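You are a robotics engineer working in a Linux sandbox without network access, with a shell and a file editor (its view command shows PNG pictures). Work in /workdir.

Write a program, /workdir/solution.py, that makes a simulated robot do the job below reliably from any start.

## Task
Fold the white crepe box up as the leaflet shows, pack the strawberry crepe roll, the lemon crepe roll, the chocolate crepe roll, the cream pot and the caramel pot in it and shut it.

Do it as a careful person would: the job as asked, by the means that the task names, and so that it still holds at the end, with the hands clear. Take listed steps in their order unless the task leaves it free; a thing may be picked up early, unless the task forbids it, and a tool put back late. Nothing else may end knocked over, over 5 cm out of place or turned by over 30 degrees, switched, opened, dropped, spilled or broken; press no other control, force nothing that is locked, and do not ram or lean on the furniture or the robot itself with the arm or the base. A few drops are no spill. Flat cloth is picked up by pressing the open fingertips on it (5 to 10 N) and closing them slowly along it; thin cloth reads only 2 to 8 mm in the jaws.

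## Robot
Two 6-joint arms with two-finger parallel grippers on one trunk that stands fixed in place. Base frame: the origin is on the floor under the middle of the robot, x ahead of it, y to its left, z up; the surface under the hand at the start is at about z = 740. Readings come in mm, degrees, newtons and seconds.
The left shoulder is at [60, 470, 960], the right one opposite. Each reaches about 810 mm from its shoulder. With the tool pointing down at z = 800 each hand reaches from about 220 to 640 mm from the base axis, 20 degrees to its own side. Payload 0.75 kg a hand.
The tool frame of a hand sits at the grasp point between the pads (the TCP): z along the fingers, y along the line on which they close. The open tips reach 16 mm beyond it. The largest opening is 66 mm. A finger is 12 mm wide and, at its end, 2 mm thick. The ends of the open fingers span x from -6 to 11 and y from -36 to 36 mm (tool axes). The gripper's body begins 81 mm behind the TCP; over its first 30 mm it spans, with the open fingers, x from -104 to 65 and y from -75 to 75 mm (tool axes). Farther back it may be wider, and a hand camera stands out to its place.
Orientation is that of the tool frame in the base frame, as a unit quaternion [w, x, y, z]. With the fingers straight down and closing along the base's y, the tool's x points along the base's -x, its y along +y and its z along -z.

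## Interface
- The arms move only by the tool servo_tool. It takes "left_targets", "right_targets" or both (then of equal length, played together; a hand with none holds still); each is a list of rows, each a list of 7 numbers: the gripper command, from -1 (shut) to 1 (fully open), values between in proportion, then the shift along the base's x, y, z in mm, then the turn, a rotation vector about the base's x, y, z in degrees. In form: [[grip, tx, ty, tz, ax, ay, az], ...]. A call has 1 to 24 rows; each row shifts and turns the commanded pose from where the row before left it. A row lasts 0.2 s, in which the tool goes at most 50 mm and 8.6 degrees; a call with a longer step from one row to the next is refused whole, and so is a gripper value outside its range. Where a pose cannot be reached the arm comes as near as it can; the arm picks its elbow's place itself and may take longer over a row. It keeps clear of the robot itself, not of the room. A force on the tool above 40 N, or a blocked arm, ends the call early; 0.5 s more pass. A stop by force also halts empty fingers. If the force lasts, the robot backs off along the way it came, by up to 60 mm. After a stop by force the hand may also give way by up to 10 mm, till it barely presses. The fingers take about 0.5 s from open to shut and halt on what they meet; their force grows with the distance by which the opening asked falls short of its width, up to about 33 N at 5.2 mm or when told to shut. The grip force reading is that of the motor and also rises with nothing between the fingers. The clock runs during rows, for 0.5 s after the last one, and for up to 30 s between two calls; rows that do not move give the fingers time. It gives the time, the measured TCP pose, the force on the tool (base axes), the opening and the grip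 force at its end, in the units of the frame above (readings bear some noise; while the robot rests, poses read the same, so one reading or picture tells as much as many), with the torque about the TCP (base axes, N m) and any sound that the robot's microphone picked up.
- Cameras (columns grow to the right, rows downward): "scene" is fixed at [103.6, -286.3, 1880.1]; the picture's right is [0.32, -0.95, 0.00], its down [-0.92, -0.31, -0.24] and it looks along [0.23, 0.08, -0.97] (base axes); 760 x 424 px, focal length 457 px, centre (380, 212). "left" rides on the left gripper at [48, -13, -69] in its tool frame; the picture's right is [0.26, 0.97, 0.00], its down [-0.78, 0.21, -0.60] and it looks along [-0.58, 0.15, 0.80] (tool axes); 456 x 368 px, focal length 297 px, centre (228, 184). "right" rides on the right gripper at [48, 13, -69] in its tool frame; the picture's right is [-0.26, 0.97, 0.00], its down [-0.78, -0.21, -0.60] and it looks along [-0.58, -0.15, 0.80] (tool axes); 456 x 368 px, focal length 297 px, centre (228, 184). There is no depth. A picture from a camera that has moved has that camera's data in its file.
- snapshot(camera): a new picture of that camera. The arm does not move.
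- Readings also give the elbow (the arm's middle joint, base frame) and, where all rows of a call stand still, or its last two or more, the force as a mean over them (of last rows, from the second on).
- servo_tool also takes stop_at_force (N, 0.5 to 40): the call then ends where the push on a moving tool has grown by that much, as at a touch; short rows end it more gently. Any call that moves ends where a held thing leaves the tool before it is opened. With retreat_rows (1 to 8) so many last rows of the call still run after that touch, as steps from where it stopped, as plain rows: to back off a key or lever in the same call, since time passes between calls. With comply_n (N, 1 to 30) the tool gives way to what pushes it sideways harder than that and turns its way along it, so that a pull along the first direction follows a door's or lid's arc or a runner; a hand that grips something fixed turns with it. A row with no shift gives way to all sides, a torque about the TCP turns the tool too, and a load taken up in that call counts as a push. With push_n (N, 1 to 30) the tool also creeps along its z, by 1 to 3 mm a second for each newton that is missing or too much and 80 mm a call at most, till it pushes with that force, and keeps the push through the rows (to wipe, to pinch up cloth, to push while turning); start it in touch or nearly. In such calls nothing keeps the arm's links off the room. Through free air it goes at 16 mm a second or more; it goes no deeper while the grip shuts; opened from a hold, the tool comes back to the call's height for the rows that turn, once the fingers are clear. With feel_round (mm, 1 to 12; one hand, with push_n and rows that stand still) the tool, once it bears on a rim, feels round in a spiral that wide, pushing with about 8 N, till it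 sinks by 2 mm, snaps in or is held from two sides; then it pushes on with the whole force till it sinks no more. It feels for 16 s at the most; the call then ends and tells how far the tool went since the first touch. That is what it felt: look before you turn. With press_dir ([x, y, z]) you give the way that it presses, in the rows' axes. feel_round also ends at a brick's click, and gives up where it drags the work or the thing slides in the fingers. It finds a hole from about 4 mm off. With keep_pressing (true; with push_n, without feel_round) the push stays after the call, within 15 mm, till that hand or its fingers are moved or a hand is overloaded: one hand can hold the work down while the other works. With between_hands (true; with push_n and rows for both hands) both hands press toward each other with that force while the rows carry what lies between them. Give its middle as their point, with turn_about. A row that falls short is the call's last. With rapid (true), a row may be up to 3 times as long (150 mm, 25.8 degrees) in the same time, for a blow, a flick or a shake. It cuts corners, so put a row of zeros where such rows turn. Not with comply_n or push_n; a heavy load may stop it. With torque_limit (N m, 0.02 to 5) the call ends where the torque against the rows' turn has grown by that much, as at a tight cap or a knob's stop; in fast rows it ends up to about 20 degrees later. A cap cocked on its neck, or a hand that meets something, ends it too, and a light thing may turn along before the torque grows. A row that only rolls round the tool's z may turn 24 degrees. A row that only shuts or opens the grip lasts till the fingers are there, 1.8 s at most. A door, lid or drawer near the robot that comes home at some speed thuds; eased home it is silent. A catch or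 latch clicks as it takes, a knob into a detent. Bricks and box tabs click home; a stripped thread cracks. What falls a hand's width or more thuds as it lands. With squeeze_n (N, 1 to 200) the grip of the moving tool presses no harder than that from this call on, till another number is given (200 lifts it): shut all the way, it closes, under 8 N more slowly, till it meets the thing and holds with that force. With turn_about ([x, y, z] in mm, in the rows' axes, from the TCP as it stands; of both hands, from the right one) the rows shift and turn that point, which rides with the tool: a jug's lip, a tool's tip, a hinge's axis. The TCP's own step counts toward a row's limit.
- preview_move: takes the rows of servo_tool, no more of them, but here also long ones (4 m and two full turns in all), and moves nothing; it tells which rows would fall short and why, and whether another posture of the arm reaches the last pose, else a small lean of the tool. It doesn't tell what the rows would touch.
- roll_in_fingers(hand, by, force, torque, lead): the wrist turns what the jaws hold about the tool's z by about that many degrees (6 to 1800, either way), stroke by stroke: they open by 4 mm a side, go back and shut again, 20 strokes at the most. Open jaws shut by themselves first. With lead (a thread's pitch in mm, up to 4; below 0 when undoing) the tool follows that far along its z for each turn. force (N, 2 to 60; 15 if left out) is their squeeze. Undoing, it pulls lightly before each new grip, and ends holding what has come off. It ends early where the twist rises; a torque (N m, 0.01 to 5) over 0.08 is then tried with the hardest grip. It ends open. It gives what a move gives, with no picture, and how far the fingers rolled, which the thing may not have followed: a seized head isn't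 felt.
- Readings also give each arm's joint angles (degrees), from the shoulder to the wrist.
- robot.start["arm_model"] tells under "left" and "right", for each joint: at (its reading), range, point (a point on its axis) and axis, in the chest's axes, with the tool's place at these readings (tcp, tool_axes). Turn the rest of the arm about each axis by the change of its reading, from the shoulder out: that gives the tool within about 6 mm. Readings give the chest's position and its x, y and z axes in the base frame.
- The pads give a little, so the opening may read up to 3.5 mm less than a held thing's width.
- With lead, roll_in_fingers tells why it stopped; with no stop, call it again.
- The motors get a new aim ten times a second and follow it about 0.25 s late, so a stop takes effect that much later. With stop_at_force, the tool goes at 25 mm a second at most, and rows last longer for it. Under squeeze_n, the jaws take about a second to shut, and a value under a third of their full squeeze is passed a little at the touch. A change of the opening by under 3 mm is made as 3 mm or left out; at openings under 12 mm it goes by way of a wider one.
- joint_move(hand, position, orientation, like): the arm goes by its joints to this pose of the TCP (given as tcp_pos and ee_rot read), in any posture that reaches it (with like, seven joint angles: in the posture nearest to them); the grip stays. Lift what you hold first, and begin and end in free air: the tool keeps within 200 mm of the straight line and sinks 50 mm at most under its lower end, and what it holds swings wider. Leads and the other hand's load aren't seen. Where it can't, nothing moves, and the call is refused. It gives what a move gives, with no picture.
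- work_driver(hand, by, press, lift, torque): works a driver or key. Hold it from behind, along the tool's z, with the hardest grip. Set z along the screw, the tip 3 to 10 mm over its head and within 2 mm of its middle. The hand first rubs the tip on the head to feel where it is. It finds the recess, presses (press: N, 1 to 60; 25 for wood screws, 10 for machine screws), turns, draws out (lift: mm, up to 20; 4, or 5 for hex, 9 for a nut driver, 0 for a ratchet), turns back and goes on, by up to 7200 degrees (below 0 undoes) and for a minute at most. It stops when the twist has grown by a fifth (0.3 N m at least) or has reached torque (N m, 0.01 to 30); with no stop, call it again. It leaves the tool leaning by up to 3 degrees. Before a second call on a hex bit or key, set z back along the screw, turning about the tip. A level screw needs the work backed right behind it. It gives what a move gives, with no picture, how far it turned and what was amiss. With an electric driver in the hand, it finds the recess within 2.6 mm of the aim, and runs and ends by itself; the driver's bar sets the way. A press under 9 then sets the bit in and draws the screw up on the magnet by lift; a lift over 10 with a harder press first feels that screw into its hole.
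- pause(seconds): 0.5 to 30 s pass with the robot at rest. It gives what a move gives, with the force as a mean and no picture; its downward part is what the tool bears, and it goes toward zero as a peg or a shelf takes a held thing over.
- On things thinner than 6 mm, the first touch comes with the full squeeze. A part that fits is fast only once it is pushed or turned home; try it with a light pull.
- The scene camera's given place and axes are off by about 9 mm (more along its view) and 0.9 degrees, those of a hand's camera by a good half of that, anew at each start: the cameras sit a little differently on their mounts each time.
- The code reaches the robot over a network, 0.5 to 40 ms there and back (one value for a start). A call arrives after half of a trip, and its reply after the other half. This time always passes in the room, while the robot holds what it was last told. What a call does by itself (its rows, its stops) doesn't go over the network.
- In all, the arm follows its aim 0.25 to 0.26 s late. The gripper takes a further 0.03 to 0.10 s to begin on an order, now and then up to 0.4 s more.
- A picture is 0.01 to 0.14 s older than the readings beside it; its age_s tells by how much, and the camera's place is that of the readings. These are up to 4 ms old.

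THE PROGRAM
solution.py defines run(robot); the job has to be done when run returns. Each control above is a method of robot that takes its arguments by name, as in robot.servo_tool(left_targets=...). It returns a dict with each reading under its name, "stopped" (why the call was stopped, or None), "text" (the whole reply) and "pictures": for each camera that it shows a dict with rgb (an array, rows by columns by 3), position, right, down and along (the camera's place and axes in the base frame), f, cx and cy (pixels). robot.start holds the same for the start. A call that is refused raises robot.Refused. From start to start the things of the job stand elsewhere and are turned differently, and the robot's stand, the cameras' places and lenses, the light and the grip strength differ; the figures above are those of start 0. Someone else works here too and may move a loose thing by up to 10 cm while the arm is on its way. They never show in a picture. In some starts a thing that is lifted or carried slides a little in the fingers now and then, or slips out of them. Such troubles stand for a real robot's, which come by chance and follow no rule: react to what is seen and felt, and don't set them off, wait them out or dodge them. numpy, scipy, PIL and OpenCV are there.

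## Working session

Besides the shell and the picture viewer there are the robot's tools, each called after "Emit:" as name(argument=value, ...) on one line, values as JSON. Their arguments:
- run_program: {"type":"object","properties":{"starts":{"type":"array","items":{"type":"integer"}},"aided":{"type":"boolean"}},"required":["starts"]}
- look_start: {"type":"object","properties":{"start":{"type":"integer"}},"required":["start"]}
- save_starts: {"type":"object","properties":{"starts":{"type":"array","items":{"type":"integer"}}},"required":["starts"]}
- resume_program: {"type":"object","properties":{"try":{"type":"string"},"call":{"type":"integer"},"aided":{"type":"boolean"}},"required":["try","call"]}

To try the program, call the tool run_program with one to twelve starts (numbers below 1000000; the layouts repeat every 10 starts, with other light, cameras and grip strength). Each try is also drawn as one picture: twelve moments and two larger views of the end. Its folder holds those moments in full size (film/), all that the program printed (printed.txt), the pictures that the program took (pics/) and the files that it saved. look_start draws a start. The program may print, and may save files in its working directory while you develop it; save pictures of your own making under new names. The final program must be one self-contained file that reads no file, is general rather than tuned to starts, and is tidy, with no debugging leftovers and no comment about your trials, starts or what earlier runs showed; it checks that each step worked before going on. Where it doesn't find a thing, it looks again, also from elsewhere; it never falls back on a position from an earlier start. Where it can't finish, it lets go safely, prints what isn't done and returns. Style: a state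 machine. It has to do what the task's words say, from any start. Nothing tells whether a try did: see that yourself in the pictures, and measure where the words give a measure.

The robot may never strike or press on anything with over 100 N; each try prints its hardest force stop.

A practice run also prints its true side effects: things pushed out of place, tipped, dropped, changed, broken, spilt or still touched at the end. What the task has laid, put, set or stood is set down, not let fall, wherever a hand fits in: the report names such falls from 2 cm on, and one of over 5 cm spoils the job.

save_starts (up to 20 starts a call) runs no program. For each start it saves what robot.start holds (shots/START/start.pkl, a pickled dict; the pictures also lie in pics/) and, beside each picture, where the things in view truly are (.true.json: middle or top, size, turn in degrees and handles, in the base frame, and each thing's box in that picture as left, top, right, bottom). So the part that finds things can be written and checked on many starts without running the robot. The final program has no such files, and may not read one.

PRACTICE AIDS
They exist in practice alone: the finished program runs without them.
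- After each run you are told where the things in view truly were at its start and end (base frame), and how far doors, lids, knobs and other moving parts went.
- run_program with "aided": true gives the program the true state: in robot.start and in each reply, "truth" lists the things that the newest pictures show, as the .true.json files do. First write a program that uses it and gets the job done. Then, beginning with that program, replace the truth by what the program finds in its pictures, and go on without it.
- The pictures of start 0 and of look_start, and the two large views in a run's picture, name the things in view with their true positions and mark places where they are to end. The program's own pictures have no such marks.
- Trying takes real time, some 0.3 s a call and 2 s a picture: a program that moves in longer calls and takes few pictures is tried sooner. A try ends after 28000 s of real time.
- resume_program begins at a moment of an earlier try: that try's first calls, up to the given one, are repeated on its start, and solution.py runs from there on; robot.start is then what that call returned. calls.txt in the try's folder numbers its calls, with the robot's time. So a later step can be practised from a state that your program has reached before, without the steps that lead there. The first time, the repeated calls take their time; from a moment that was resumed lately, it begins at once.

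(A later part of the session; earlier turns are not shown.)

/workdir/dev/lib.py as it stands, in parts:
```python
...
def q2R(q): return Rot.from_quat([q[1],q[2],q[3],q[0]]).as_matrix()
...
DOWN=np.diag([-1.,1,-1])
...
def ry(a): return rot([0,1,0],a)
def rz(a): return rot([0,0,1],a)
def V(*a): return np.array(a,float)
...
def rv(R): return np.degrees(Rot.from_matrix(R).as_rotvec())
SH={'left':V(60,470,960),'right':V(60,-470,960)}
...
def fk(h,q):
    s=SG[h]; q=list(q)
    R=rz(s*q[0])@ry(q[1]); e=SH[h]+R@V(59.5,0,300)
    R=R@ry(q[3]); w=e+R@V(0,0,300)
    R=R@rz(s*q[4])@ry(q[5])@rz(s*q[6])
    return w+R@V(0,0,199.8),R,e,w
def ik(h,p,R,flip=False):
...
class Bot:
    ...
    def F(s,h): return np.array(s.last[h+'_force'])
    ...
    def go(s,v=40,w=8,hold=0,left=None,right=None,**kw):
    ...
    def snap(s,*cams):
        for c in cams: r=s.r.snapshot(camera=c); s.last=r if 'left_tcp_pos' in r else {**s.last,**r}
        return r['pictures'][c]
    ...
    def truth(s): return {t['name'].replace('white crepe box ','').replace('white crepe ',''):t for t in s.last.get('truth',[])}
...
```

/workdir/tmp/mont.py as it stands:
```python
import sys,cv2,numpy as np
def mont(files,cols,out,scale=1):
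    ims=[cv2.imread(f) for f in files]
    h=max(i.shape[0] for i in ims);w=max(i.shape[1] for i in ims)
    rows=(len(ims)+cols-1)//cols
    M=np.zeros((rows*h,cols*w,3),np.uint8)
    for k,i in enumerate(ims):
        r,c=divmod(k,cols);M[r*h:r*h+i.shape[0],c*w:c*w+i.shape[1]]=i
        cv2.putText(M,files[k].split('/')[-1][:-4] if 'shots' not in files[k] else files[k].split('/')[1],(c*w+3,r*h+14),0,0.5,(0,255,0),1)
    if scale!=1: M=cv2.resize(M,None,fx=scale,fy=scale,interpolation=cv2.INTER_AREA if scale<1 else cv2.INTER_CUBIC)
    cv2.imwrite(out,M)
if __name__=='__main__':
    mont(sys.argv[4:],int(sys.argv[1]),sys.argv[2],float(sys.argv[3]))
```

View /workdir/tmp/m1.png

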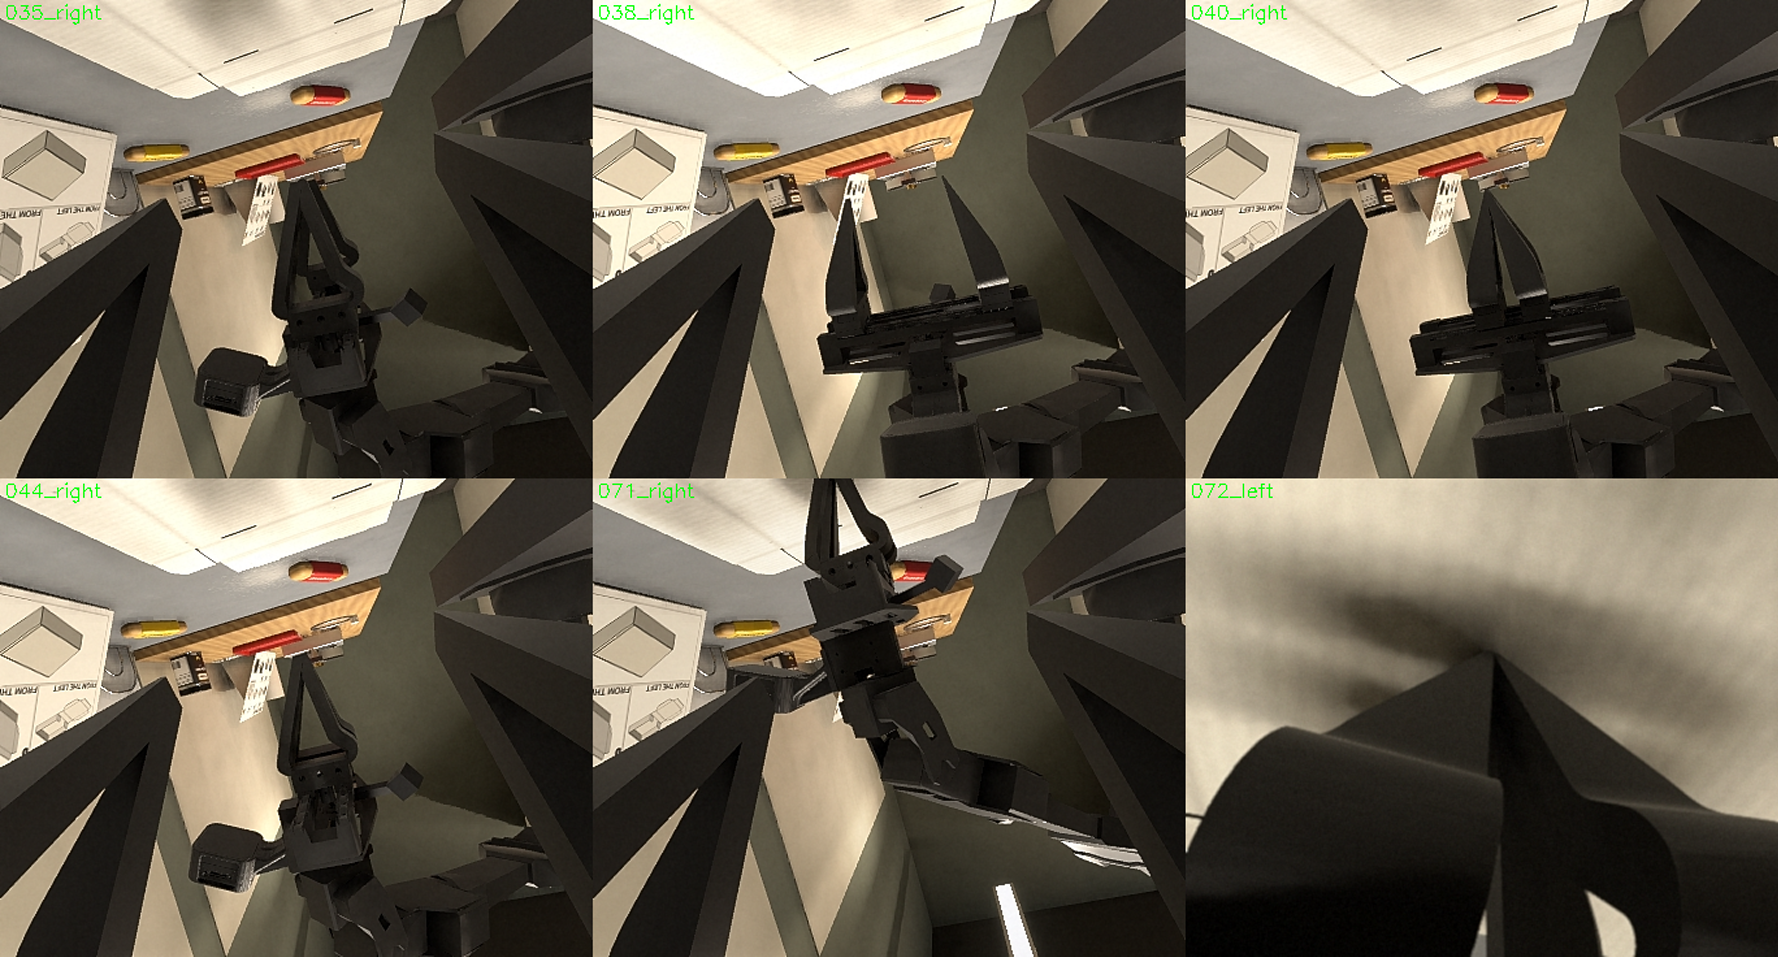

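```bash
cd /workdir; cat > dev/vis.py <<'E'
import numpy as np, cv2, json, pickle
def load(path):
    j=json.load(open(path[:-4]+'.json')); j={k:np.array(v) if isinstance(v,list) else v for k,v in j.items()}
    j['rgb']=cv2.imread(path)[:,:,::-1].copy(); return j
def proj(c,P):
    d=np.asarray(P,float)-c['position']; z=d@c['along']
    return np.stack([c['cx']+c['f']*(d@c['right'])/z,c['cy']+c['f']*(d@c['down'])/z],-1)
def back(c,uv,z):
    uv=np.asarray(uv,float); d=c['along']+((uv[...,0:1]-c['cx'])*c['right']+(uv[...,1:2]-c['cy'])*c['down'])/c['f']
    return c['position']+d*((z-c['position'][2])/d[...,2:3])
def top(c,z,x0=0,x1=900,y0=-750,y1=750,s=2.,grid=100):
    xs=np.arange(x1,x0,-s);ys=np.arange(y1,y0,-s)
    P=np.stack([*np.meshgrid(xs,ys,indexing='ij'),np.full((len(xs),len(ys)),z)],-1)
    uv=proj(c,P).astype(np.float32)-0.5
    im=cv2.remap(c['rgb'],uv[...,0],uv[...,1],cv2.INTER_CUBIC)[:,:,::-1].copy()
    if grid:
        for x in range(int(np.ceil(x0/grid)*grid),int(x1),grid):
            for y in range(int(np.ceil(y0/grid)*grid),int(y1),grid):
                cv2.circle(im,(int((y1-y)/s),int((x1-x)/s)),1,(0,255,255) if x and y else (0,0,255),-1)
    return im
E
python3 - <<'E'
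import sys; sys.path.insert(0,'dev')
from vis import *
ims=[]
for s in (0,1,2,3,4,5,6,7,8,9):
    c=load(f'shots/{s}/pics/000_scene.png'); im=top(c,740,s=2.5); im=(255*(im/255.)**0.7).astype(np.uint8); cv2.putText(im,str(s),(5,20),0,0.7,(0,255,0),2); ims.append(im)
ims+= [ims[0]*0]*2
cv2.imwrite('tmp/m1.png',np.vstack([np.hstack(ims[i:i+3]) for i in range(0,12,3)]))
E
```

```text
(no output)
```

View /workdir/tmp/m1.png

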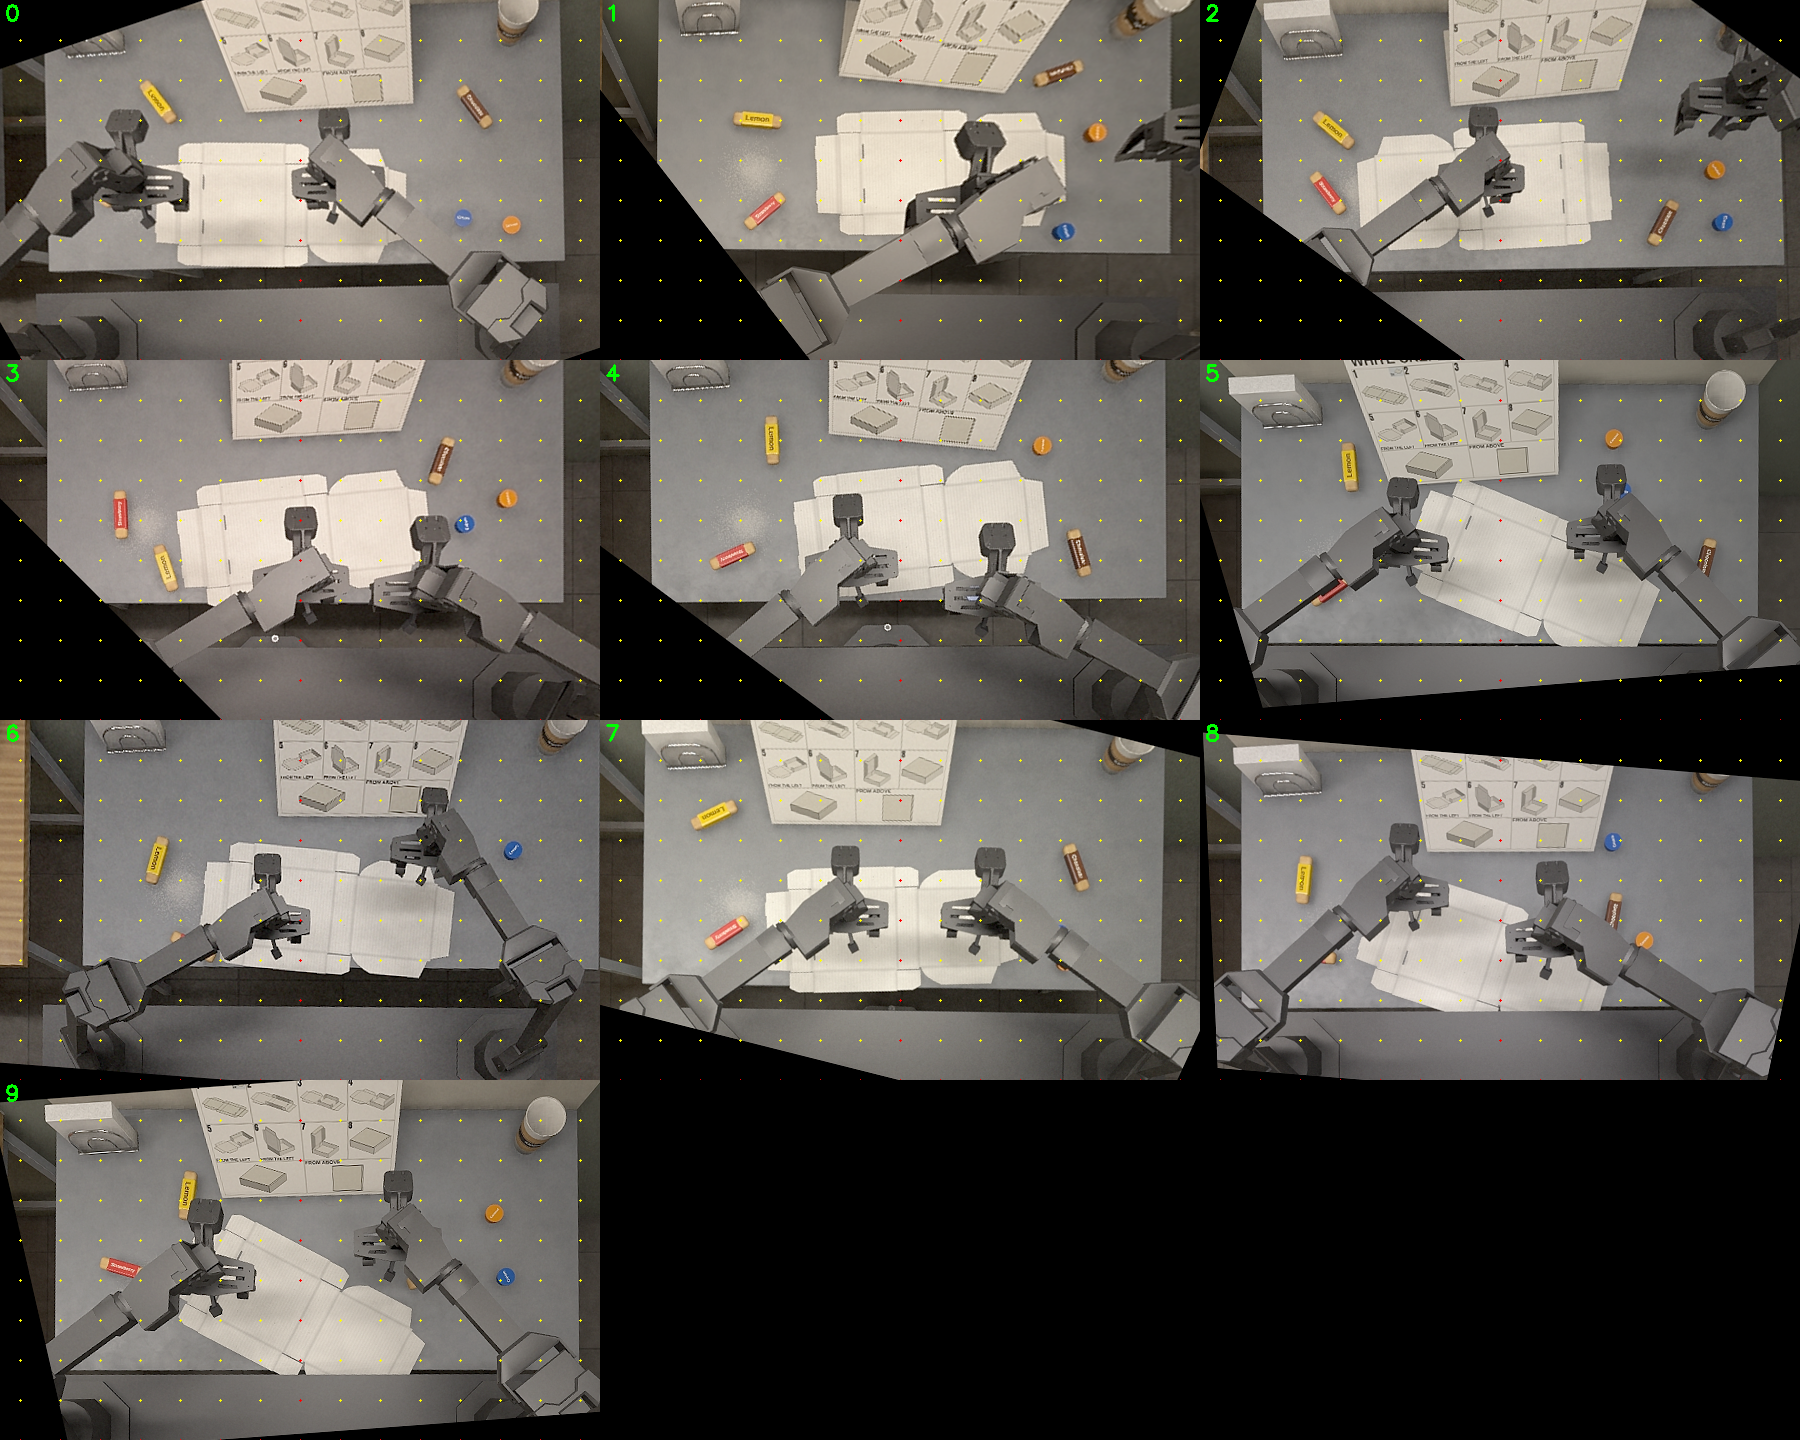

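```bash
cd /workdir; cat > solution.py <<'E'
import sys; sys.path.insert(0,'/workdir/dev')
from lib import *
def run(robot):
    b=Bot(robot); rng=np.random.default_rng(int(abs(robot.start['left_tcp_pos'][0])*10))
    log=[]
    def rec(tag): log.append((tag,{h:[x.copy() for x in b.cmd[h]] for h in SH},{k:v for k,v in b.last.items() if k not in('pictures','truth','text')}))
    b.go(left=([330,480,1050],DOWN),right=([330,-480,1050],DOWN)); rec('big')
    b.snap('scene')
    for k in range(9):
        T={}
        for h,sg in (('left',1),('right',-1)):
            while True:
                p=V(rng.uniform(330,500),sg*rng.uniform(130,330),rng.uniform(850,920))
                R=rz(rng.uniform(-50,50)-sg*35)@ry(rng.uniform(-35,10))@DOWN@rz(rng.uniform(-60,60))
                q=ik(h,p,R)
                if q is not None and q[3]>45 and abs(q[4])<70 and q[5]>25 and sg*fk(h,q)[3][1]>170: break
            T[h]=(p,R)
        b.go(**T); rec('big')
        b.go(**T,hold=2); rec('rest')
        if k<5:
            for h in SH: b.snap(h); log.append(('pic',h,b.last['pictures'][h],b.truth()))
        for i in range(3):
            d={h:rng.normal(size=7)*V(1,1,0,1,2,2,2)*0.6 for h in SH}
            for j in range(2):
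                b.go(**{h:fk(h,ik(h,*b.cmd[h])+d[h])[:2] for h in SH},v=10); rec('small')
    pickle.dump(log,open('log.pkl','wb'))
E
```

```text
(no output)
```

Emit:
run_program(starts=[7,22], aided=true)

```text
start 7: the program ran to its end; ended at 86 s after 84 calls; force stops 0; side effects: none; picture: runs/005_start7/film.png
truly, at the start (base frame, mm): white crepe box middle [382.0, 119.0, 741.0], turned -178.0 degrees; strawberry crepe roll middle [369.0, 434.0, 750.0], turned 124.0 degrees; white crepe box inside top [382.0, 118.0, 743.0], turned -178.0 degrees; lemon crepe roll middle [658.0, 469.0, 750.0], turned 116.0 degrees; chocolate crepe roll middle [541.0, -427.0, 750.0], turned -160.0 degrees; cream pot middle [376.0, -387.0, 750.0], turned -77.0 degrees; caramel pot middle [307.0, -403.0, 750.0], turned -171.0 degrees; white crepe box right lid wing middle [274.0, -150.0, 741.0], turned to 0.0 degrees (shut 90.0, open 0.0); white crepe box lid middle [392.0, -142.0, 741.0], turned to 0.0 degrees (shut 90.0, open 0.0); white crepe box right side middle [254.0, 114.0, 741.0], turned to 0.0 degrees (shut 90.0, open 0.0); white crepe box back wall middle [387.0, -14.0, 741.0], turned to -0.0 degrees (shut 90.0, open 0.0); white crepe box right back ear middle [259.0, -18.0, 741.0], turned to 0.0 degrees (shut 90.0, open 0.0); white crepe box front wall middle [377.0, 252.0, 741.0], turned to -0.0 degrees (shut 90.0, open 0.0); white crepe box right front ear middle [249.0, 247.0, 741.0], turned to -0.0 degrees (shut 90.0, open 0.0); white crepe box lid flap middle [397.0, -265.0, 741.0], turned to 0.0 degrees (shut 90.0, open 0.0); white crepe box wall top middle [376.0, 282.0, 741.0], turned to -0.0 degrees (shut 90.0, open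 0.0)
truly, at the end (base frame, mm): white crepe box middle [382.0, 119.0, 741.0], turned -178.0 degrees; strawberry crepe roll middle [369.0, 434.0, 750.0], turned 124.0 degrees; white crepe box inside top [382.0, 118.0, 743.0], turned -178.0 degrees; lemon crepe roll middle [658.0, 469.0, 750.0], turned 116.0 degrees; chocolate crepe roll middle [541.0, -427.0, 750.0], turned -160.0 degrees; cream pot middle [376.0, -387.0, 750.0], turned -77.0 degrees; caramel pot middle [307.0, -403.0, 750.0], turned -171.0 degrees; white crepe box lid flap middle [397.0, -265.0, 741.0], turned to 0.0 degrees (shut 90.0, open 0.0); white crepe box inner wall middle [375.0, 312.0, 741.0], turned to 0.0 degrees (shut 90.0, open 0.0); white crepe box wall top middle [376.0, 282.0, 741.0], turned to -0.0 degrees (shut 90.0, open 0.0); white crepe box front wall middle [377.0, 252.0, 741.0], turned to -0.0 degrees (shut 90.0, open 0.0); white crepe box right front ear middle [249.0, 247.0, 741.0], turned to -0.0 degrees (shut 90.0, open 0.0); white crepe box lid middle [392.0, -142.0, 741.0], turned to 0.0 degrees (shut 90.0, open 0.0); white crepe box left lid wing middle [510.0, -141.0, 741.0], turned to 0.0 degrees (shut 90.0, open 0.0); white crepe box left front ear middle [505.0, 256.0, 741.0], turned to -0.0 degrees (shut 90.0, open 0.0); white crepe box right lid wing middle [274.0, -150.0, 741.0], turned to 0.0 degrees (shut 90.0, open 0.0)
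truly, parts that move: white crepe box right lid wing turns from 90 (shut) to 0 (open) degrees: 0 at the start, 0 to 0 on the way, 0 at the end; white crepe box lid turns from 90 (shut) to 0 (open) degrees: 0 at the start, 0 to 0 on the way, 0 at the end; white crepe box right side turns from 90 (shut) to 0 (open) degrees: 0 at the start, 0 to 0 on the way, 0 at the end; white crepe box back wall turns from 90 (shut) to 0 (open) degrees: -0 at the start, -0 to -0 on the way, -0 at the end; white crepe box right back ear turns from 90 (shut) to 0 (open) degrees: 0 at the start, 0 to 0 on the way, 0 at the end; white crepe box front wall turns from 90 (shut) to 0 (open) degrees: -0 at the start, -0 to -0 on the way, -0 at the end; white crepe box right front ear turns from 90 (shut) to 0 (open) degrees: -0 at the start, -0 to -0 on the way, -0 at the end; white crepe box lid flap turns from 90 (shut) to 0 (open) degrees: 0 at the start, 0 to 0 on the way, 0 at the end

start 22: the program ran to its end; ended at 76 s after 84 calls; force stops 0; side effects: none; picture: runs/005_start22/film.png
truly, at the start (base frame, mm): white crepe box middle [447.0, -49.0, 741.0], turned 2.0 degrees; strawberry crepe roll middle [435.0, 433.0, 750.0], turned -143.0 degrees; white crepe box inside top [447.0, -47.0, 743.0], turned 2.0 degrees; lemon crepe roll middle [591.0, 417.0, 750.0], turned -131.0 degrees; chocolate crepe roll middle [347.0, -393.0, 750.0], turned -29.0 degrees; cream pot middle [344.0, -538.0, 750.0], turned 166.0 degrees; caramel pot middle [474.0, -521.0, 750.0], turned -147.0 degrees; white crepe box inner wall middle [455.0, -241.0, 741.0], turned to 0.0 degrees (shut 90.0, open 0.0); white crepe box wall top middle [454.0, -212.0, 741.0],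 turned to -0.0 degrees (shut 90.0, open 0.0); white crepe box front wall middle [453.0, -182.0, 741.0], turned to -0.0 degrees (shut 90.0, open 0.0); white crepe box left front ear middle [325.0, -186.0, 741.0], turned to -0.0 degrees (shut 90.0, open 0.0); white crepe box right front ear middle [580.0, -176.0, 741.0], turned to -0.0 degrees (shut 90.0, open 0.0); white crepe box left back ear middle [314.0, 79.0, 741.0], turned to 0.0 degrees (shut 90.0, open 0.0); white crepe box left side middle [319.0, -54.0, 741.0], turned to 0.0 degrees (shut 90.0, open 0.0); white crepe box back wall middle [442.0, 85.0, 741.0], turned to -0.0 degrees (shut 90.0, open 0.0); white crepe box left lid wing middle [319.0, 212.0, 741.0], turned to 0.0 degrees (shut 90.0, open 0.0)
truly, at the end (base frame, mm): white crepe box middle [447.0, -49.0, 741.0], turned 2.0 degrees; strawberry crepe roll middle [435.0, 433.0, 750.0], turned -143.0 degrees; white crepe box inside top [447.0, -47.0, 743.0], turned 2.0 degrees; lemon crepe roll middle [591.0, 417.0, 750.0], turned -131.0 degrees; chocolate crepe roll middle [347.0, -393.0, 750.0], turned -29.0 degrees; cream pot middle [344.0, -538.0, 750.0], turned 166.0 degrees; caramel pot middle [474.0, -521.0, 750.0], turned -147.0 degrees; white crepe box lid flap middle [432.0, 336.0, 741.0], turned to 0.0 degrees (shut 90.0, open 0.0); white crepe box inner wall middle [455.0, -241.0, 741.0], turned to 0.0 degrees (shut 90.0, open 0.0); white crepe box wall top middle [454.0, -212.0, 741.0], turned to -0.0 degrees (shut 90.0, open 0.0); white crepe box lid middle [437.0, 213.0, 741.0], turned to 0.0 degrees (shut 90.0, open 0.0); white crepe box right lid wing middle [555.0, 221.0, 741.0], turned to 0.0 degrees (shut 90.0, open 0.0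); white crepe box front wall middle [453.0, -182.0, 741.0], turned to -0.0 degrees (shut 90.0, open 0.0); white crepe box left front ear middle [325.0, -186.0, 741.0], turned to -0.0 degrees (shut 90.0, open 0.0); white crepe box left lid wing middle [319.0, 212.0, 741.0], turned to 0.0 degrees (shut 90.0, open 0.0); white crepe box right front ear middle [580.0, -176.0, 741.0], turned to -0.0 degrees (shut 90.0, open 0.0)
truly, parts that move: white crepe box inner wall turns from 90 (shut) to 0 (open) degrees: 0 at the start, 0 to 0 on the way, 0 at the end; white crepe box wall top turns from 90 (shut) to 0 (open) degrees: -0 at the start, -0 to -0 on the way, -0 at the end; white crepe box front wall turns from 90 (shut) to 0 (open) degrees: -0 at the start, -0 to -0 on the way, -0 at the end; white crepe box left front ear turns from 90 (shut) to 0 (open) degrees: -0 at the start, -0 to -0 on the way, -0 at the end; white crepe box right front ear turns from 90 (shut) to 0 (open) degrees: -0 at the start, -0 to -0 on the way, -0 at the end; white crepe box left back ear turns from 90 (shut) to 0 (open) degrees: 0 at the start, 0 to 0 on the way, 0 at the end; white crepe box left side turns from 90 (shut) to 0 (open) degrees: 0 at the start, 0 to 0 on the way, 0 at the end; white crepe box back wall turns from 90 (shut) to 0 (open) degrees: -0 at the start, -0 to -0 on the way, -0 at the end
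```

```bash
cd /workdir; ls -la --time-style=full-iso runs/*/log.pkl runs/*/solution.py
```

```text
-rw-r--r-- 1 agent agent    1728 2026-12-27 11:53:44.591627042 +0000 runs/003_start7/solution.py
-rw-r--r-- 1 agent agent    1357 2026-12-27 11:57:00.503047289 +0000 runs/004_start7/solution.py
-rw-r--r-- 1 agent agent 5176742 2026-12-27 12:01:58.526100601 +0000 runs/005_start22/log.pkl
-rw-r--r-- 1 agent agent    1316 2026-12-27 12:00:00.393977997 +0000 runs/005_start22/solution.py
-rw-r--r-- 1 agent agent 5174878 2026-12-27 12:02:18.242101433 +0000 runs/005_start7/log.pkl
-rw-r--r-- 1 agent agent    1316 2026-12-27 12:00:04.645304347 +0000 runs/005_start7/solution.py
```

```bash
cd /workdir; cat > tmp/fr.py <<'E'
import sys; sys.path.insert(0,'dev')
from lib import *
np.set_printoptions(precision=2)
for run in ('005_start7','005_start22'):
  L=[l for l in pickle.load(open(f'runs/{run}/log.pkl','rb')) if l[0]!='pic']
  for h in SH:
    Q=[];C=[];tags=[];F=[]
    for tag,cmd,r in L:
        qm=ik(h,np.array(r[h+'_tcp_pos']),q2R(r[h+'_ee_rot'])); qc=ik(h,*cmd[h])
        Q.append(r[h+'_joint angles']);C.append(qc);tags.append(tag);F.append(qm-np.array(r[h+'_joint angles']))
    Q=np.array(Q);C=np.array(C);E=Q-C;dQ=np.diff(Q,axis=0,prepend=Q[:1])
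    print(run,h,'ik-vs-reading',np.mean(F,0),np.std(F,0))
    sm=np.array(tags)=='small'
    for j in (0,1,3,4,5,6):
        p=sm&(dQ[:,j]>0.25);n=sm&(dQ[:,j]<-0.25)
        bg=np.array(tags)=='big'
        bp=bg&(dQ[:,j]>2);bn=bg&(dQ[:,j]<-2)
        print('  j',j,'pos: %.2f+-%.2f (%d) neg: %.2f+-%.2f (%d)'%(E[p,j].mean(),E[p,j].std(),p.sum(),E[n,j].mean(),E[n,j].std(),n.sum()),'big pos %.2f+-%.2f neg %.2f+-%.2f'%(E[bp,j].mean(),E[bp,j].std(),E[bn,j].mean(),E[bn,j].std()))
E
python3 tmp/fr.py 2>/dev/null; python3 tmp/mont.py 4 tmp/m1.png 0.9 $(ls runs/005_start7/pics/*_{left,right}.png | grep -v 000_)
```

```text
005_start7 left ik-vs-reading [-0.01 -0.    0.   -0.   -0.   -0.01  0.04] [0.05 0.04 0.   0.05 0.09 0.07 0.12]
  j 0 pos: -0.26+-0.35 (20) neg: -0.11+-0.29 (18) big pos -0.24+-0.38 neg -0.05+-0.13
  j 1 pos: -0.21+-0.36 (13) neg: 0.57+-0.39 (7) big pos -0.34+-0.46 neg 0.19+-0.76
  j 3 pos: -0.54+-0.61 (13) neg: 0.03+-0.64 (17) big pos -0.16+-0.53 neg 0.68+-0.26
  j 4 pos: 0.03+-1.03 (24) neg: 0.63+-0.97 (21) big pos 0.15+-0.97 neg 0.76+-0.77
  j 5 pos: 0.79+-0.96 (37) neg: 1.90+-0.47 (8) big pos 2.37+-0.13 neg 0.71+-0.65
  j 6 pos: -0.51+-0.64 (16) neg: 0.07+-1.20 (25) big pos -0.71+-0.70 neg 0.29+-1.09
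005_start7 right ik-vs-reading [-0.   -0.    0.   -0.    0.03 -0.02  0.03] [0.04 0.04 0.   0.06 0.1  0.08 0.11]
  j 0 pos: -0.33+-0.42 (18) neg: -0.10+-0.35 (15) big pos -0.41+-0.32 neg -0.16+-0.05
  j 1 pos: -0.13+-0.33 (4) neg: 1.18+-0.47 (3) big pos -0.36+-0.17 neg 0.63+-0.18
  j 3 pos: -0.33+-0.39 (13) neg: -0.42+-0.45 (12) big pos -0.20+-0.16 neg 0.11+-0.16
  j 4 pos: 0.45+-1.09 (22) neg: 1.24+-0.28 (23) big pos 0.78+-0.25 neg 0.95+-0.99
  j 5 pos: 0.88+-0.76 (19) neg: 1.50+-0.96 (17) big pos 0.52+-0.16 neg 1.36+-0.58
  j 6 pos: -0.92+-0.89 (25) neg: -0.54+-0.87 (18) big pos -0.77+-0.93 neg -0.86+-0.44
005_start22 left ik-vs-reading [ 0.01 -0.    0.    0.   -0.04 -0.03  0.07] [0.04 0.05 0.   0.06 0.09 0.07 0.1 ]
  j 0 pos: -0.55+-0.32 (18) neg: -0.35+-0.31 (12) big pos -0.34+-0.11 neg -0.51+-0.32
  j 1 pos: -1.39+-0.20 (16) neg: -0.27+-0.61 (3) big pos -1.40+-0.08 neg 0.23+-0.59
  j 3 pos: 0.12+-0.63 (10) neg: 1.14+-0.80 (17) big pos 0.30+-0.81 neg 1.79+-0.13
  j 4 pos: 0.34+-0.83 (19) neg: 1.32+-0.81 (22) big pos 1.02+-0.53 neg 0.54+-0.33
  j 5 pos: 0.26+-0.97 (21) neg: 1.42+-1.11 (19) big pos 0.19+-0.94 neg 0.61+-1.00
  j 6 pos: -0.94+-0.71 (26) neg: -1.10+-1.05 (15) big pos -0.98+-0.69 neg -0.96+-0.38
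005_start22 right ik-vs-reading [-0.01  0.    0.   -0.01  0.03 -0.01  0.02] [0.03 0.05 0.   0.05 0.08 0.07 0.09]
  j 0 pos: -0.76+-0.10 (12) neg: -0.44+-0.10 (11) big pos -0.66+-0.07 neg -0.59+-0.13
  j 1 pos: -0.23+-0.45 (14) neg: 1.20+-0.23 (4) big pos -0.32+-0.36 neg 0.32+-0.31
  j 3 pos: -0.42+-0.46 (16) neg: 0.10+-0.48 (14) big pos 0.29+-0.15 neg 0.04+-0.47
  j 4 pos: 0.84+-0.18 (22) neg: 1.27+-0.26 (23) big pos 0.82+-0.05 neg 1.18+-0.12
  j 5 pos: 0.48+-0.59 (19) neg: 1.08+-0.78 (26) big pos 0.10+-0.39 neg 0.52+-0.78
  j 6 pos: -1.38+-0.32 (24) neg: -0.86+-0.35 (20) big pos -1.58+-0.11 neg -0.73+-0.22
```

View /workdir/tmp/m1.png

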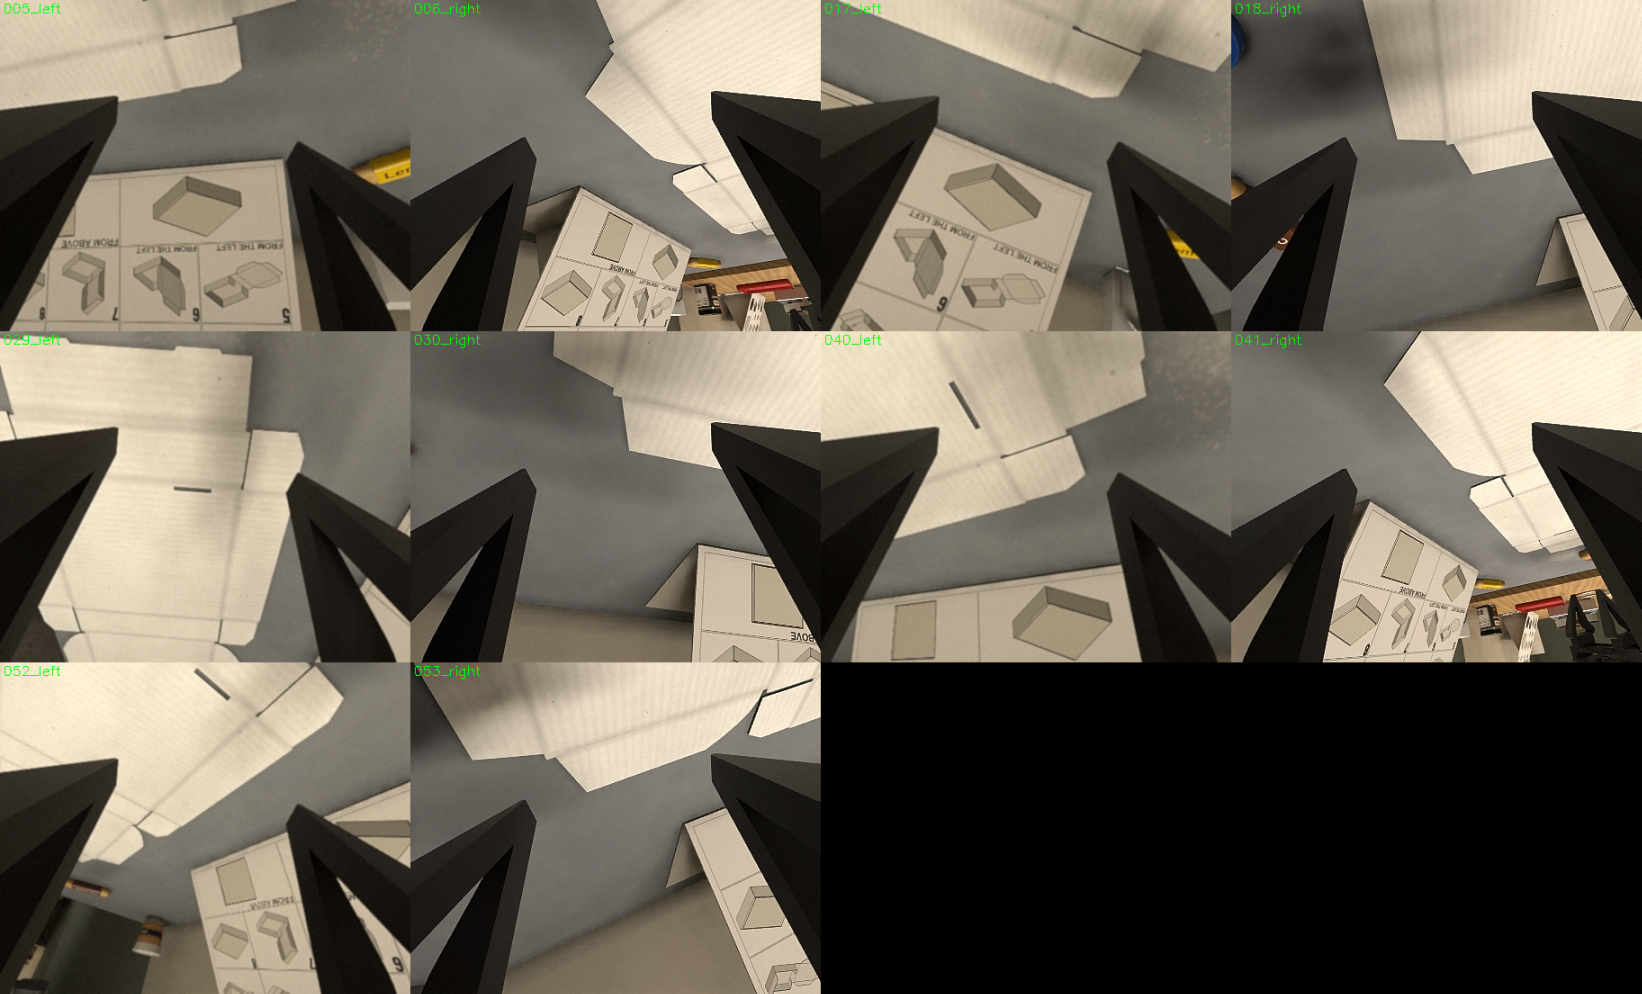

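```bash
cd /workdir; cat > tmp/fr2.py <<'E'
import sys; sys.path.insert(0,'dev')
from lib import *
run,h=sys.argv[1:3]
L=[l for l in pickle.load(open(f'runs/{run}/log.pkl','rb')) if l[0]!='pic']
pq=None
for tag,cmd,r in L[:42]:
    qc=ik(h,*cmd[h]);q=np.array(r[h+'_joint angles']); I=[0,1,3,4,5,6]
    print(tag[:3],(q-(pq if pq is not None else q))[I].round(1).tolist(),'E',(q-qc)[I].round(1).tolist(),(np.array(r[h+'_tcp_pos'])-cmd[h][0]).round(0).tolist(),[k for k in r if 'reach' in k]);pq=q
E
python3 tmp/fr2.py 005_start7 left 2>/dev/null
```

```text
big [0.0, 0.0, 0.0, 0.0, 0.0, 0.0] E [-0.3, 0.4, -0.4, 0.6, 0.8, -0.1] [-0.0, -0.0, -0.0] []
big [29.8, 30.5, -6.1, -3.7, -37.8, 5.1] E [-0.4, -0.6, 0.4, 1.4, 0.9, -1.2] [-4.0, 3.0, 2.0] []
res [0.0, 0.0, 0.0, 0.0, 0.0, 0.0] E [-0.4, -0.6, 0.4, 1.4, 0.9, -1.2] [-4.0, 2.0, 2.0] []
sma [0.0, 0.0, -1.1, -0.7, 0.0, -0.4] E [-0.7, 0.1, 0.3, 1.6, 0.7, -1.6] [-3.0, 3.0, -3.0] []
sma [0.5, -0.1, -0.8, -0.8, 0.0, 0.0] E [-0.5, 0.8, 0.4, 1.6, 0.5, -1.5] [-5.0, 2.0, -10.0] []
sma [0.3, -0.2, 0.1, -0.6, 0.5, -1.4] E [-0.5, 0.8, -0.4, 1.5, 0.6, -1.2] [-0.0, 1.0, -5.0] []
sma [0.3, -0.3, 1.1, -0.4, 0.3, -2.2] E [-0.6, 0.8, -0.3, 1.5, 0.6, -1.6] [-1.0, 1.0, -5.0] []
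sma [0.5, -0.1, 0.0, -1.5, 3.1, -0.2] E [-0.7, 0.4, -0.3, 1.5, 0.3, -1.3] [-0.0, 1.0, -3.0] []
sma [0.6, 0.0, 0.0, -1.3, 3.6, -0.6] E [-0.6, 0.2, -0.2, 1.7, 0.6, -1.3] [-1.0, 1.0, -1.0] []
big [-0.7, 5.1, -6.1, 12.6, -7.6, 31.0] E [0.0, -0.8, 0.9, 0.3, -0.1, -0.4] [-4.0, 1.0, 1.0] []
res [0.0, 0.0, 0.0, 0.0, 0.0, 0.0] E [0.0, -0.8, 0.9, 0.3, -0.1, -0.4] [-3.0, 1.0, 1.0] []
sma [-0.3, 0.5, -0.2, -0.6, 0.4, -0.1] E [-0.0, -0.7, 1.1, 0.8, -0.5, -0.7] [-4.0, 0.0, 1.0] []
sma [-0.2, 0.5, -0.6, -1.3, 1.1, 0.5] E [0.1, -0.7, 0.8, 0.5, -0.2, -0.3] [-4.0, -0.0, 1.0] []
sma [0.0, 0.0, -0.1, 1.4, 0.6, 0.2] E [-0.4, -0.6, 0.5, 0.6, -0.3, -0.5] [-0.0, 2.0, 2.0] []
sma [0.6, 0.0, 0.0, 1.0, 0.8, 0.3] E [-0.2, -0.5, 0.3, 0.2, -0.2, -0.5] [0.0, 1.0, 2.0] []
sma [0.0, 0.0, 0.0, -1.7, 3.4, -0.6] E [0.1, -0.4, 0.6, 0.6, 0.0, -0.1] [-4.0, -1.0, 0.0] []
sma [-0.3, 0.1, -0.4, -2.1, 3.1, -1.0] E [0.0, -0.3, 0.4, 0.5, 0.0, -0.1] [-3.0, -0.0, 0.0] []
big [-4.5, 2.3, -1.9, -4.8, 11.4, -102.9] E [-0.2, 0.4, -1.5, 1.1, 2.2, -0.6] [-0.0, -2.0, 4.0] []
res [0.0, 0.0, 0.0, 0.0, 0.1, -0.3] E [-0.2, 0.4, -1.5, 1.1, 2.3, -0.9] [-1.0, -2.0, 4.0] []
sma [0.0, 0.3, 0.7, 0.3, -1.5, 0.4] E [-0.2, 0.2, -1.4, 0.8, 2.3, -0.6] [-0.0, -1.0, 6.0] []
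sma [0.0, 0.5, 0.6, 0.4, -1.2, -0.1] E [-0.3, 0.2, -1.5, 0.6, 2.6, -0.7] [-0.0, 1.0, 6.0] []
sma [-0.5, 0.6, -0.3, 0.2, 0.0, 1.9] E [-0.2, -0.0, -0.5, 1.0, 2.2, -0.9] [-5.0, 1.0, 2.0] []
sma [-0.6, 1.0, -1.6, 0.0, 0.5, 1.9] E [-0.3, 0.2, -0.9, 1.1, 2.3, -1.2] [-3.0, 0.0, 2.0] []
sma [-0.2, 0.6, -0.4, -0.6, 0.0, 0.4] E [-0.1, 0.4, -1.0, 1.2, 2.5, -0.8] [-4.0, -1.0, 2.0] []
sma [-0.5, 0.2, 0.0, -0.7, -0.4, 0.0] E [-0.2, 0.1, -0.7, 1.2, 2.2, -0.9] [-5.0, -0.0, 3.0] []
big [1.5, -4.5, 9.8, 10.5, -13.0, 52.4] E [-0.7, 0.9, -0.3, 1.1, 1.1, -1.4] [-2.0, 3.0, -5.0] []
res [0.1, 0.0, 0.1, 0.0, -0.2, 0.3] E [-0.6, 0.9, -0.2, 1.1, 0.9, -1.1] [-2.0, 2.0, -5.0] []
sma [0.0, -0.1, 0.0, 0.3, 0.7, -1.7] E [-0.4, 0.5, 0.2, 1.3, 0.7, -1.2] [-4.0, 1.0, -5.0] []
sma [0.0, 0.0, -0.2, -0.1, 1.0, -1.3] E [-0.2, 0.3, 0.3, 1.2, 0.7, -1.0] [-5.0, 1.0, -4.0] []
sma [-0.5, 0.0, 0.0, -0.2, 0.4, 1.0] E [-0.2, 0.8, -0.4, 1.0, 0.5, -1.0] [-2.0, -1.0, -4.0] []
sma [-0.7, -0.4, 0.6, 0.1, 0.8, 1.0] E [-0.4, 0.9, -0.4, 1.1, 0.8, -1.1] [-1.0, -0.0, -4.0] []
sma [-1.2, 0.0, -0.1, 0.2, 1.8, -0.1] E [-0.4, 0.4, 0.3, 0.9, 0.7, -0.6] [-4.0, 1.0, -3.0] []
sma [-1.2, -0.1, -0.8, 0.2, 2.0, -0.6] E [-0.3, -0.3, 0.3, 0.7, 0.8, -0.6] [-4.0, 1.0, 1.0] []
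big [0.2, -10.6, 7.6, 14.9, -9.3, -37.7] E [-0.4, 1.1, -0.8, 0.6, 1.8, -0.3] [-1.0, 1.0, -4.0] []
res [0.0, -0.1, 0.0, 0.0, -0.1, 0.0] E [-0.4, 1.0, -0.8, 0.6, 1.7, -0.3] [-1.0, 1.0, -4.0] []
sma [-1.1, 0.1, 0.2, 0.5, 0.8, -0.9] E [-0.4, -0.1, -0.9, 0.9, 1.7, -0.9] [0.0, -1.0, 5.0] []
sma [-0.9, 1.2, 0.1, 0.0, 1.0, 0.2] E [-0.2, -0.1, -1.1, 0.6, 1.9, -0.5] [0.0, -2.0, 6.0] []
sma [1.0, 0.0, 1.2, -0.7, 0.3, 0.5] E [-0.5, -0.0, -0.9, 0.7, 1.9, -0.6] [-0.0, 0.0, 4.0] []
sma [1.1, 0.0, 1.0, -0.6, 0.0, 0.6] E [-0.6, 0.0, -0.8, 0.8, 1.6, -0.6] [1.0, 0.0, 4.0] []
sma [0.7, -0.2, 0.2, -0.9, -0.8, -1.2] E [-0.7, 1.0, -0.8, 0.9, 2.0, -0.5] [-1.0, 2.0, -3.0] []
sma [0.8, -1.1, 0.1, -0.9, -1.2, -1.4] E [-0.7, 1.0, -0.8, 1.0, 2.0, -0.5] [-1.0, 1.0, -3.0] []
big [3.6, 2.6, -1.2, -15.6, 1.8, 28.2] E [-0.7, -0.4, 0.0, 1.4, 1.2, -1.4] [-3.0, 3.0, 3.0] []
```

```bash
cd /workdir; cat > tmp/fr3.py <<'E'
import sys; sys.path.insert(0,'dev')
from lib import *
from scipy.optimize import least_squares
np.set_printoptions(precision=2)
I=[0,1,3,4,5,6]
def grav(h,q):
    def pe(q):
        p,R,e,w=fk(h,q); return (0.5*(SH[h][2]+e[2])*0.8+0.5*(e[2]+w[2])*0.7+0.8*(w+R@V(-10,0,100))[2])*9.81e-3
    return np.array([(pe(q+np.eye(7)[j]*.01)-pe(q))/np.radians(.01) for j in I])
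for run in ('005_start7','005_start22'):
  L=[l for l in pickle.load(open(f'runs/{run}/log.pkl','rb')) if l[0]!='pic']
  for h in SH:
    Q=np.array([ik(h,np.array(r[h+'_tcp_pos']),q2R(r[h+'_ee_rot'])) for _,_,r in L]); G=np.array([grav(h,q) for q in Q])
    Q=Q[:,I]
    def sim(x):
        C=np.array([ik(h,c[h][0]+x[:3],c[h][1]@Rot.from_rotvec(np.radians(x[3:6])).as_matrix())[I] for _,c,_ in L])
        C=C-G*x[12:18]
        d=np.abs(x[6:12]+x[18:24]*np.abs(G))
        pred=np.clip(Q[:-1],C[1:]-d[1:],C[1:]+d[1:])
        return (pred-Q[1:])
    x0=np.r_[np.zeros(6),.2,.6,.5,.3,.3,.3,np.zeros(12)]
    s=least_squares(lambda x:np.r_[sim(x).ravel(),x[12:]*.1],x0,loss='soft_l1',f_scale=.1)
    print(run,h,'off',s.x[:6],'dead',s.x[6:12],'sag',s.x[12:18],'ld',s.x[18:],'rms',sim(s.x).std(0),'G',G.mean(0))
    st=pickle.load(open(f"shots/{7 if '7' in run else 2}/start.pkl",'rb')); print('   start',st[h+'_tcp_pos'],rv(DOWN.T@q2R(st[h+'_ee_rot'])))
E
python3 tmp/fr3.py 2>/dev/null
```

```text
005_start7 left off [ 1.35 -1.56  7.76  0.9  -0.72 -0.05] dead [ 0.15  0.25  0.02  0.16 -0.08  0.14] sag [-0.    0.13  0.21  1.02 -0.15  0.65] ld [-0.    0.07  0.1  -0.49 -0.19  0.04] rms [0.09 0.15 0.18 0.21 0.16 0.22] G [-0.   -5.   -3.07  0.05 -0.14 -0.  ]
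   start [332.1, 119.0, 995.3] [-0.69  0.46  0.23]
005_start7 right off [ 0.11  0.99  8.18 -0.92 -0.74 -0.03] dead [ 0.15 -0.36  0.69  0.22  0.34  0.15] sag [ 0.    0.2   0.07  0.58 -0.16 -0.26] ld [ 0.    0.19 -0.13 -0.   -0.51 -0.63] rms [0.11 0.1  0.21 0.21 0.2  0.25] G [-0.   -5.82 -3.07  0.08 -0.17 -0.  ]
   start [330.2, -123.8, 997.2] [ 0.69  0.46 -0.23]
005_start22 left off [-0.16  0.86 10.2   1.15 -0.56 -0.15] dead [0.15 0.07 0.59 0.18 0.21 0.2 ] sag [-0.    0.15  0.22  1.02  0.04  0.14] ld [-0.    0.12 -0.04 -0.03  0.53 -0.04] rms [0.1  0.1  0.15 0.24 0.16 0.26] G [-0.   -5.48 -3.04 -0.06 -0.14 -0.01]
   start [340.4, 91.5, 984.5] [-0.69  0.69  0.23]
005_start22 right off [ 2.12 -0.17  7.3  -0.44 -1.08  0.12] dead [0.14 0.28 0.42 0.19 0.21 0.25] sag [0.   0.19 0.13 1.03 0.32 0.22] ld [-0.    0.07 -0.02  0.17  0.32  0.48] rms [0.08 0.22 0.16 0.17 0.21 0.2 ] G [-0.   -6.16 -3.09  0.05 -0.09  0.  ]
   start [457.7, -325.7, 1009.1] [ 0.34  0.69 -0.11]
```

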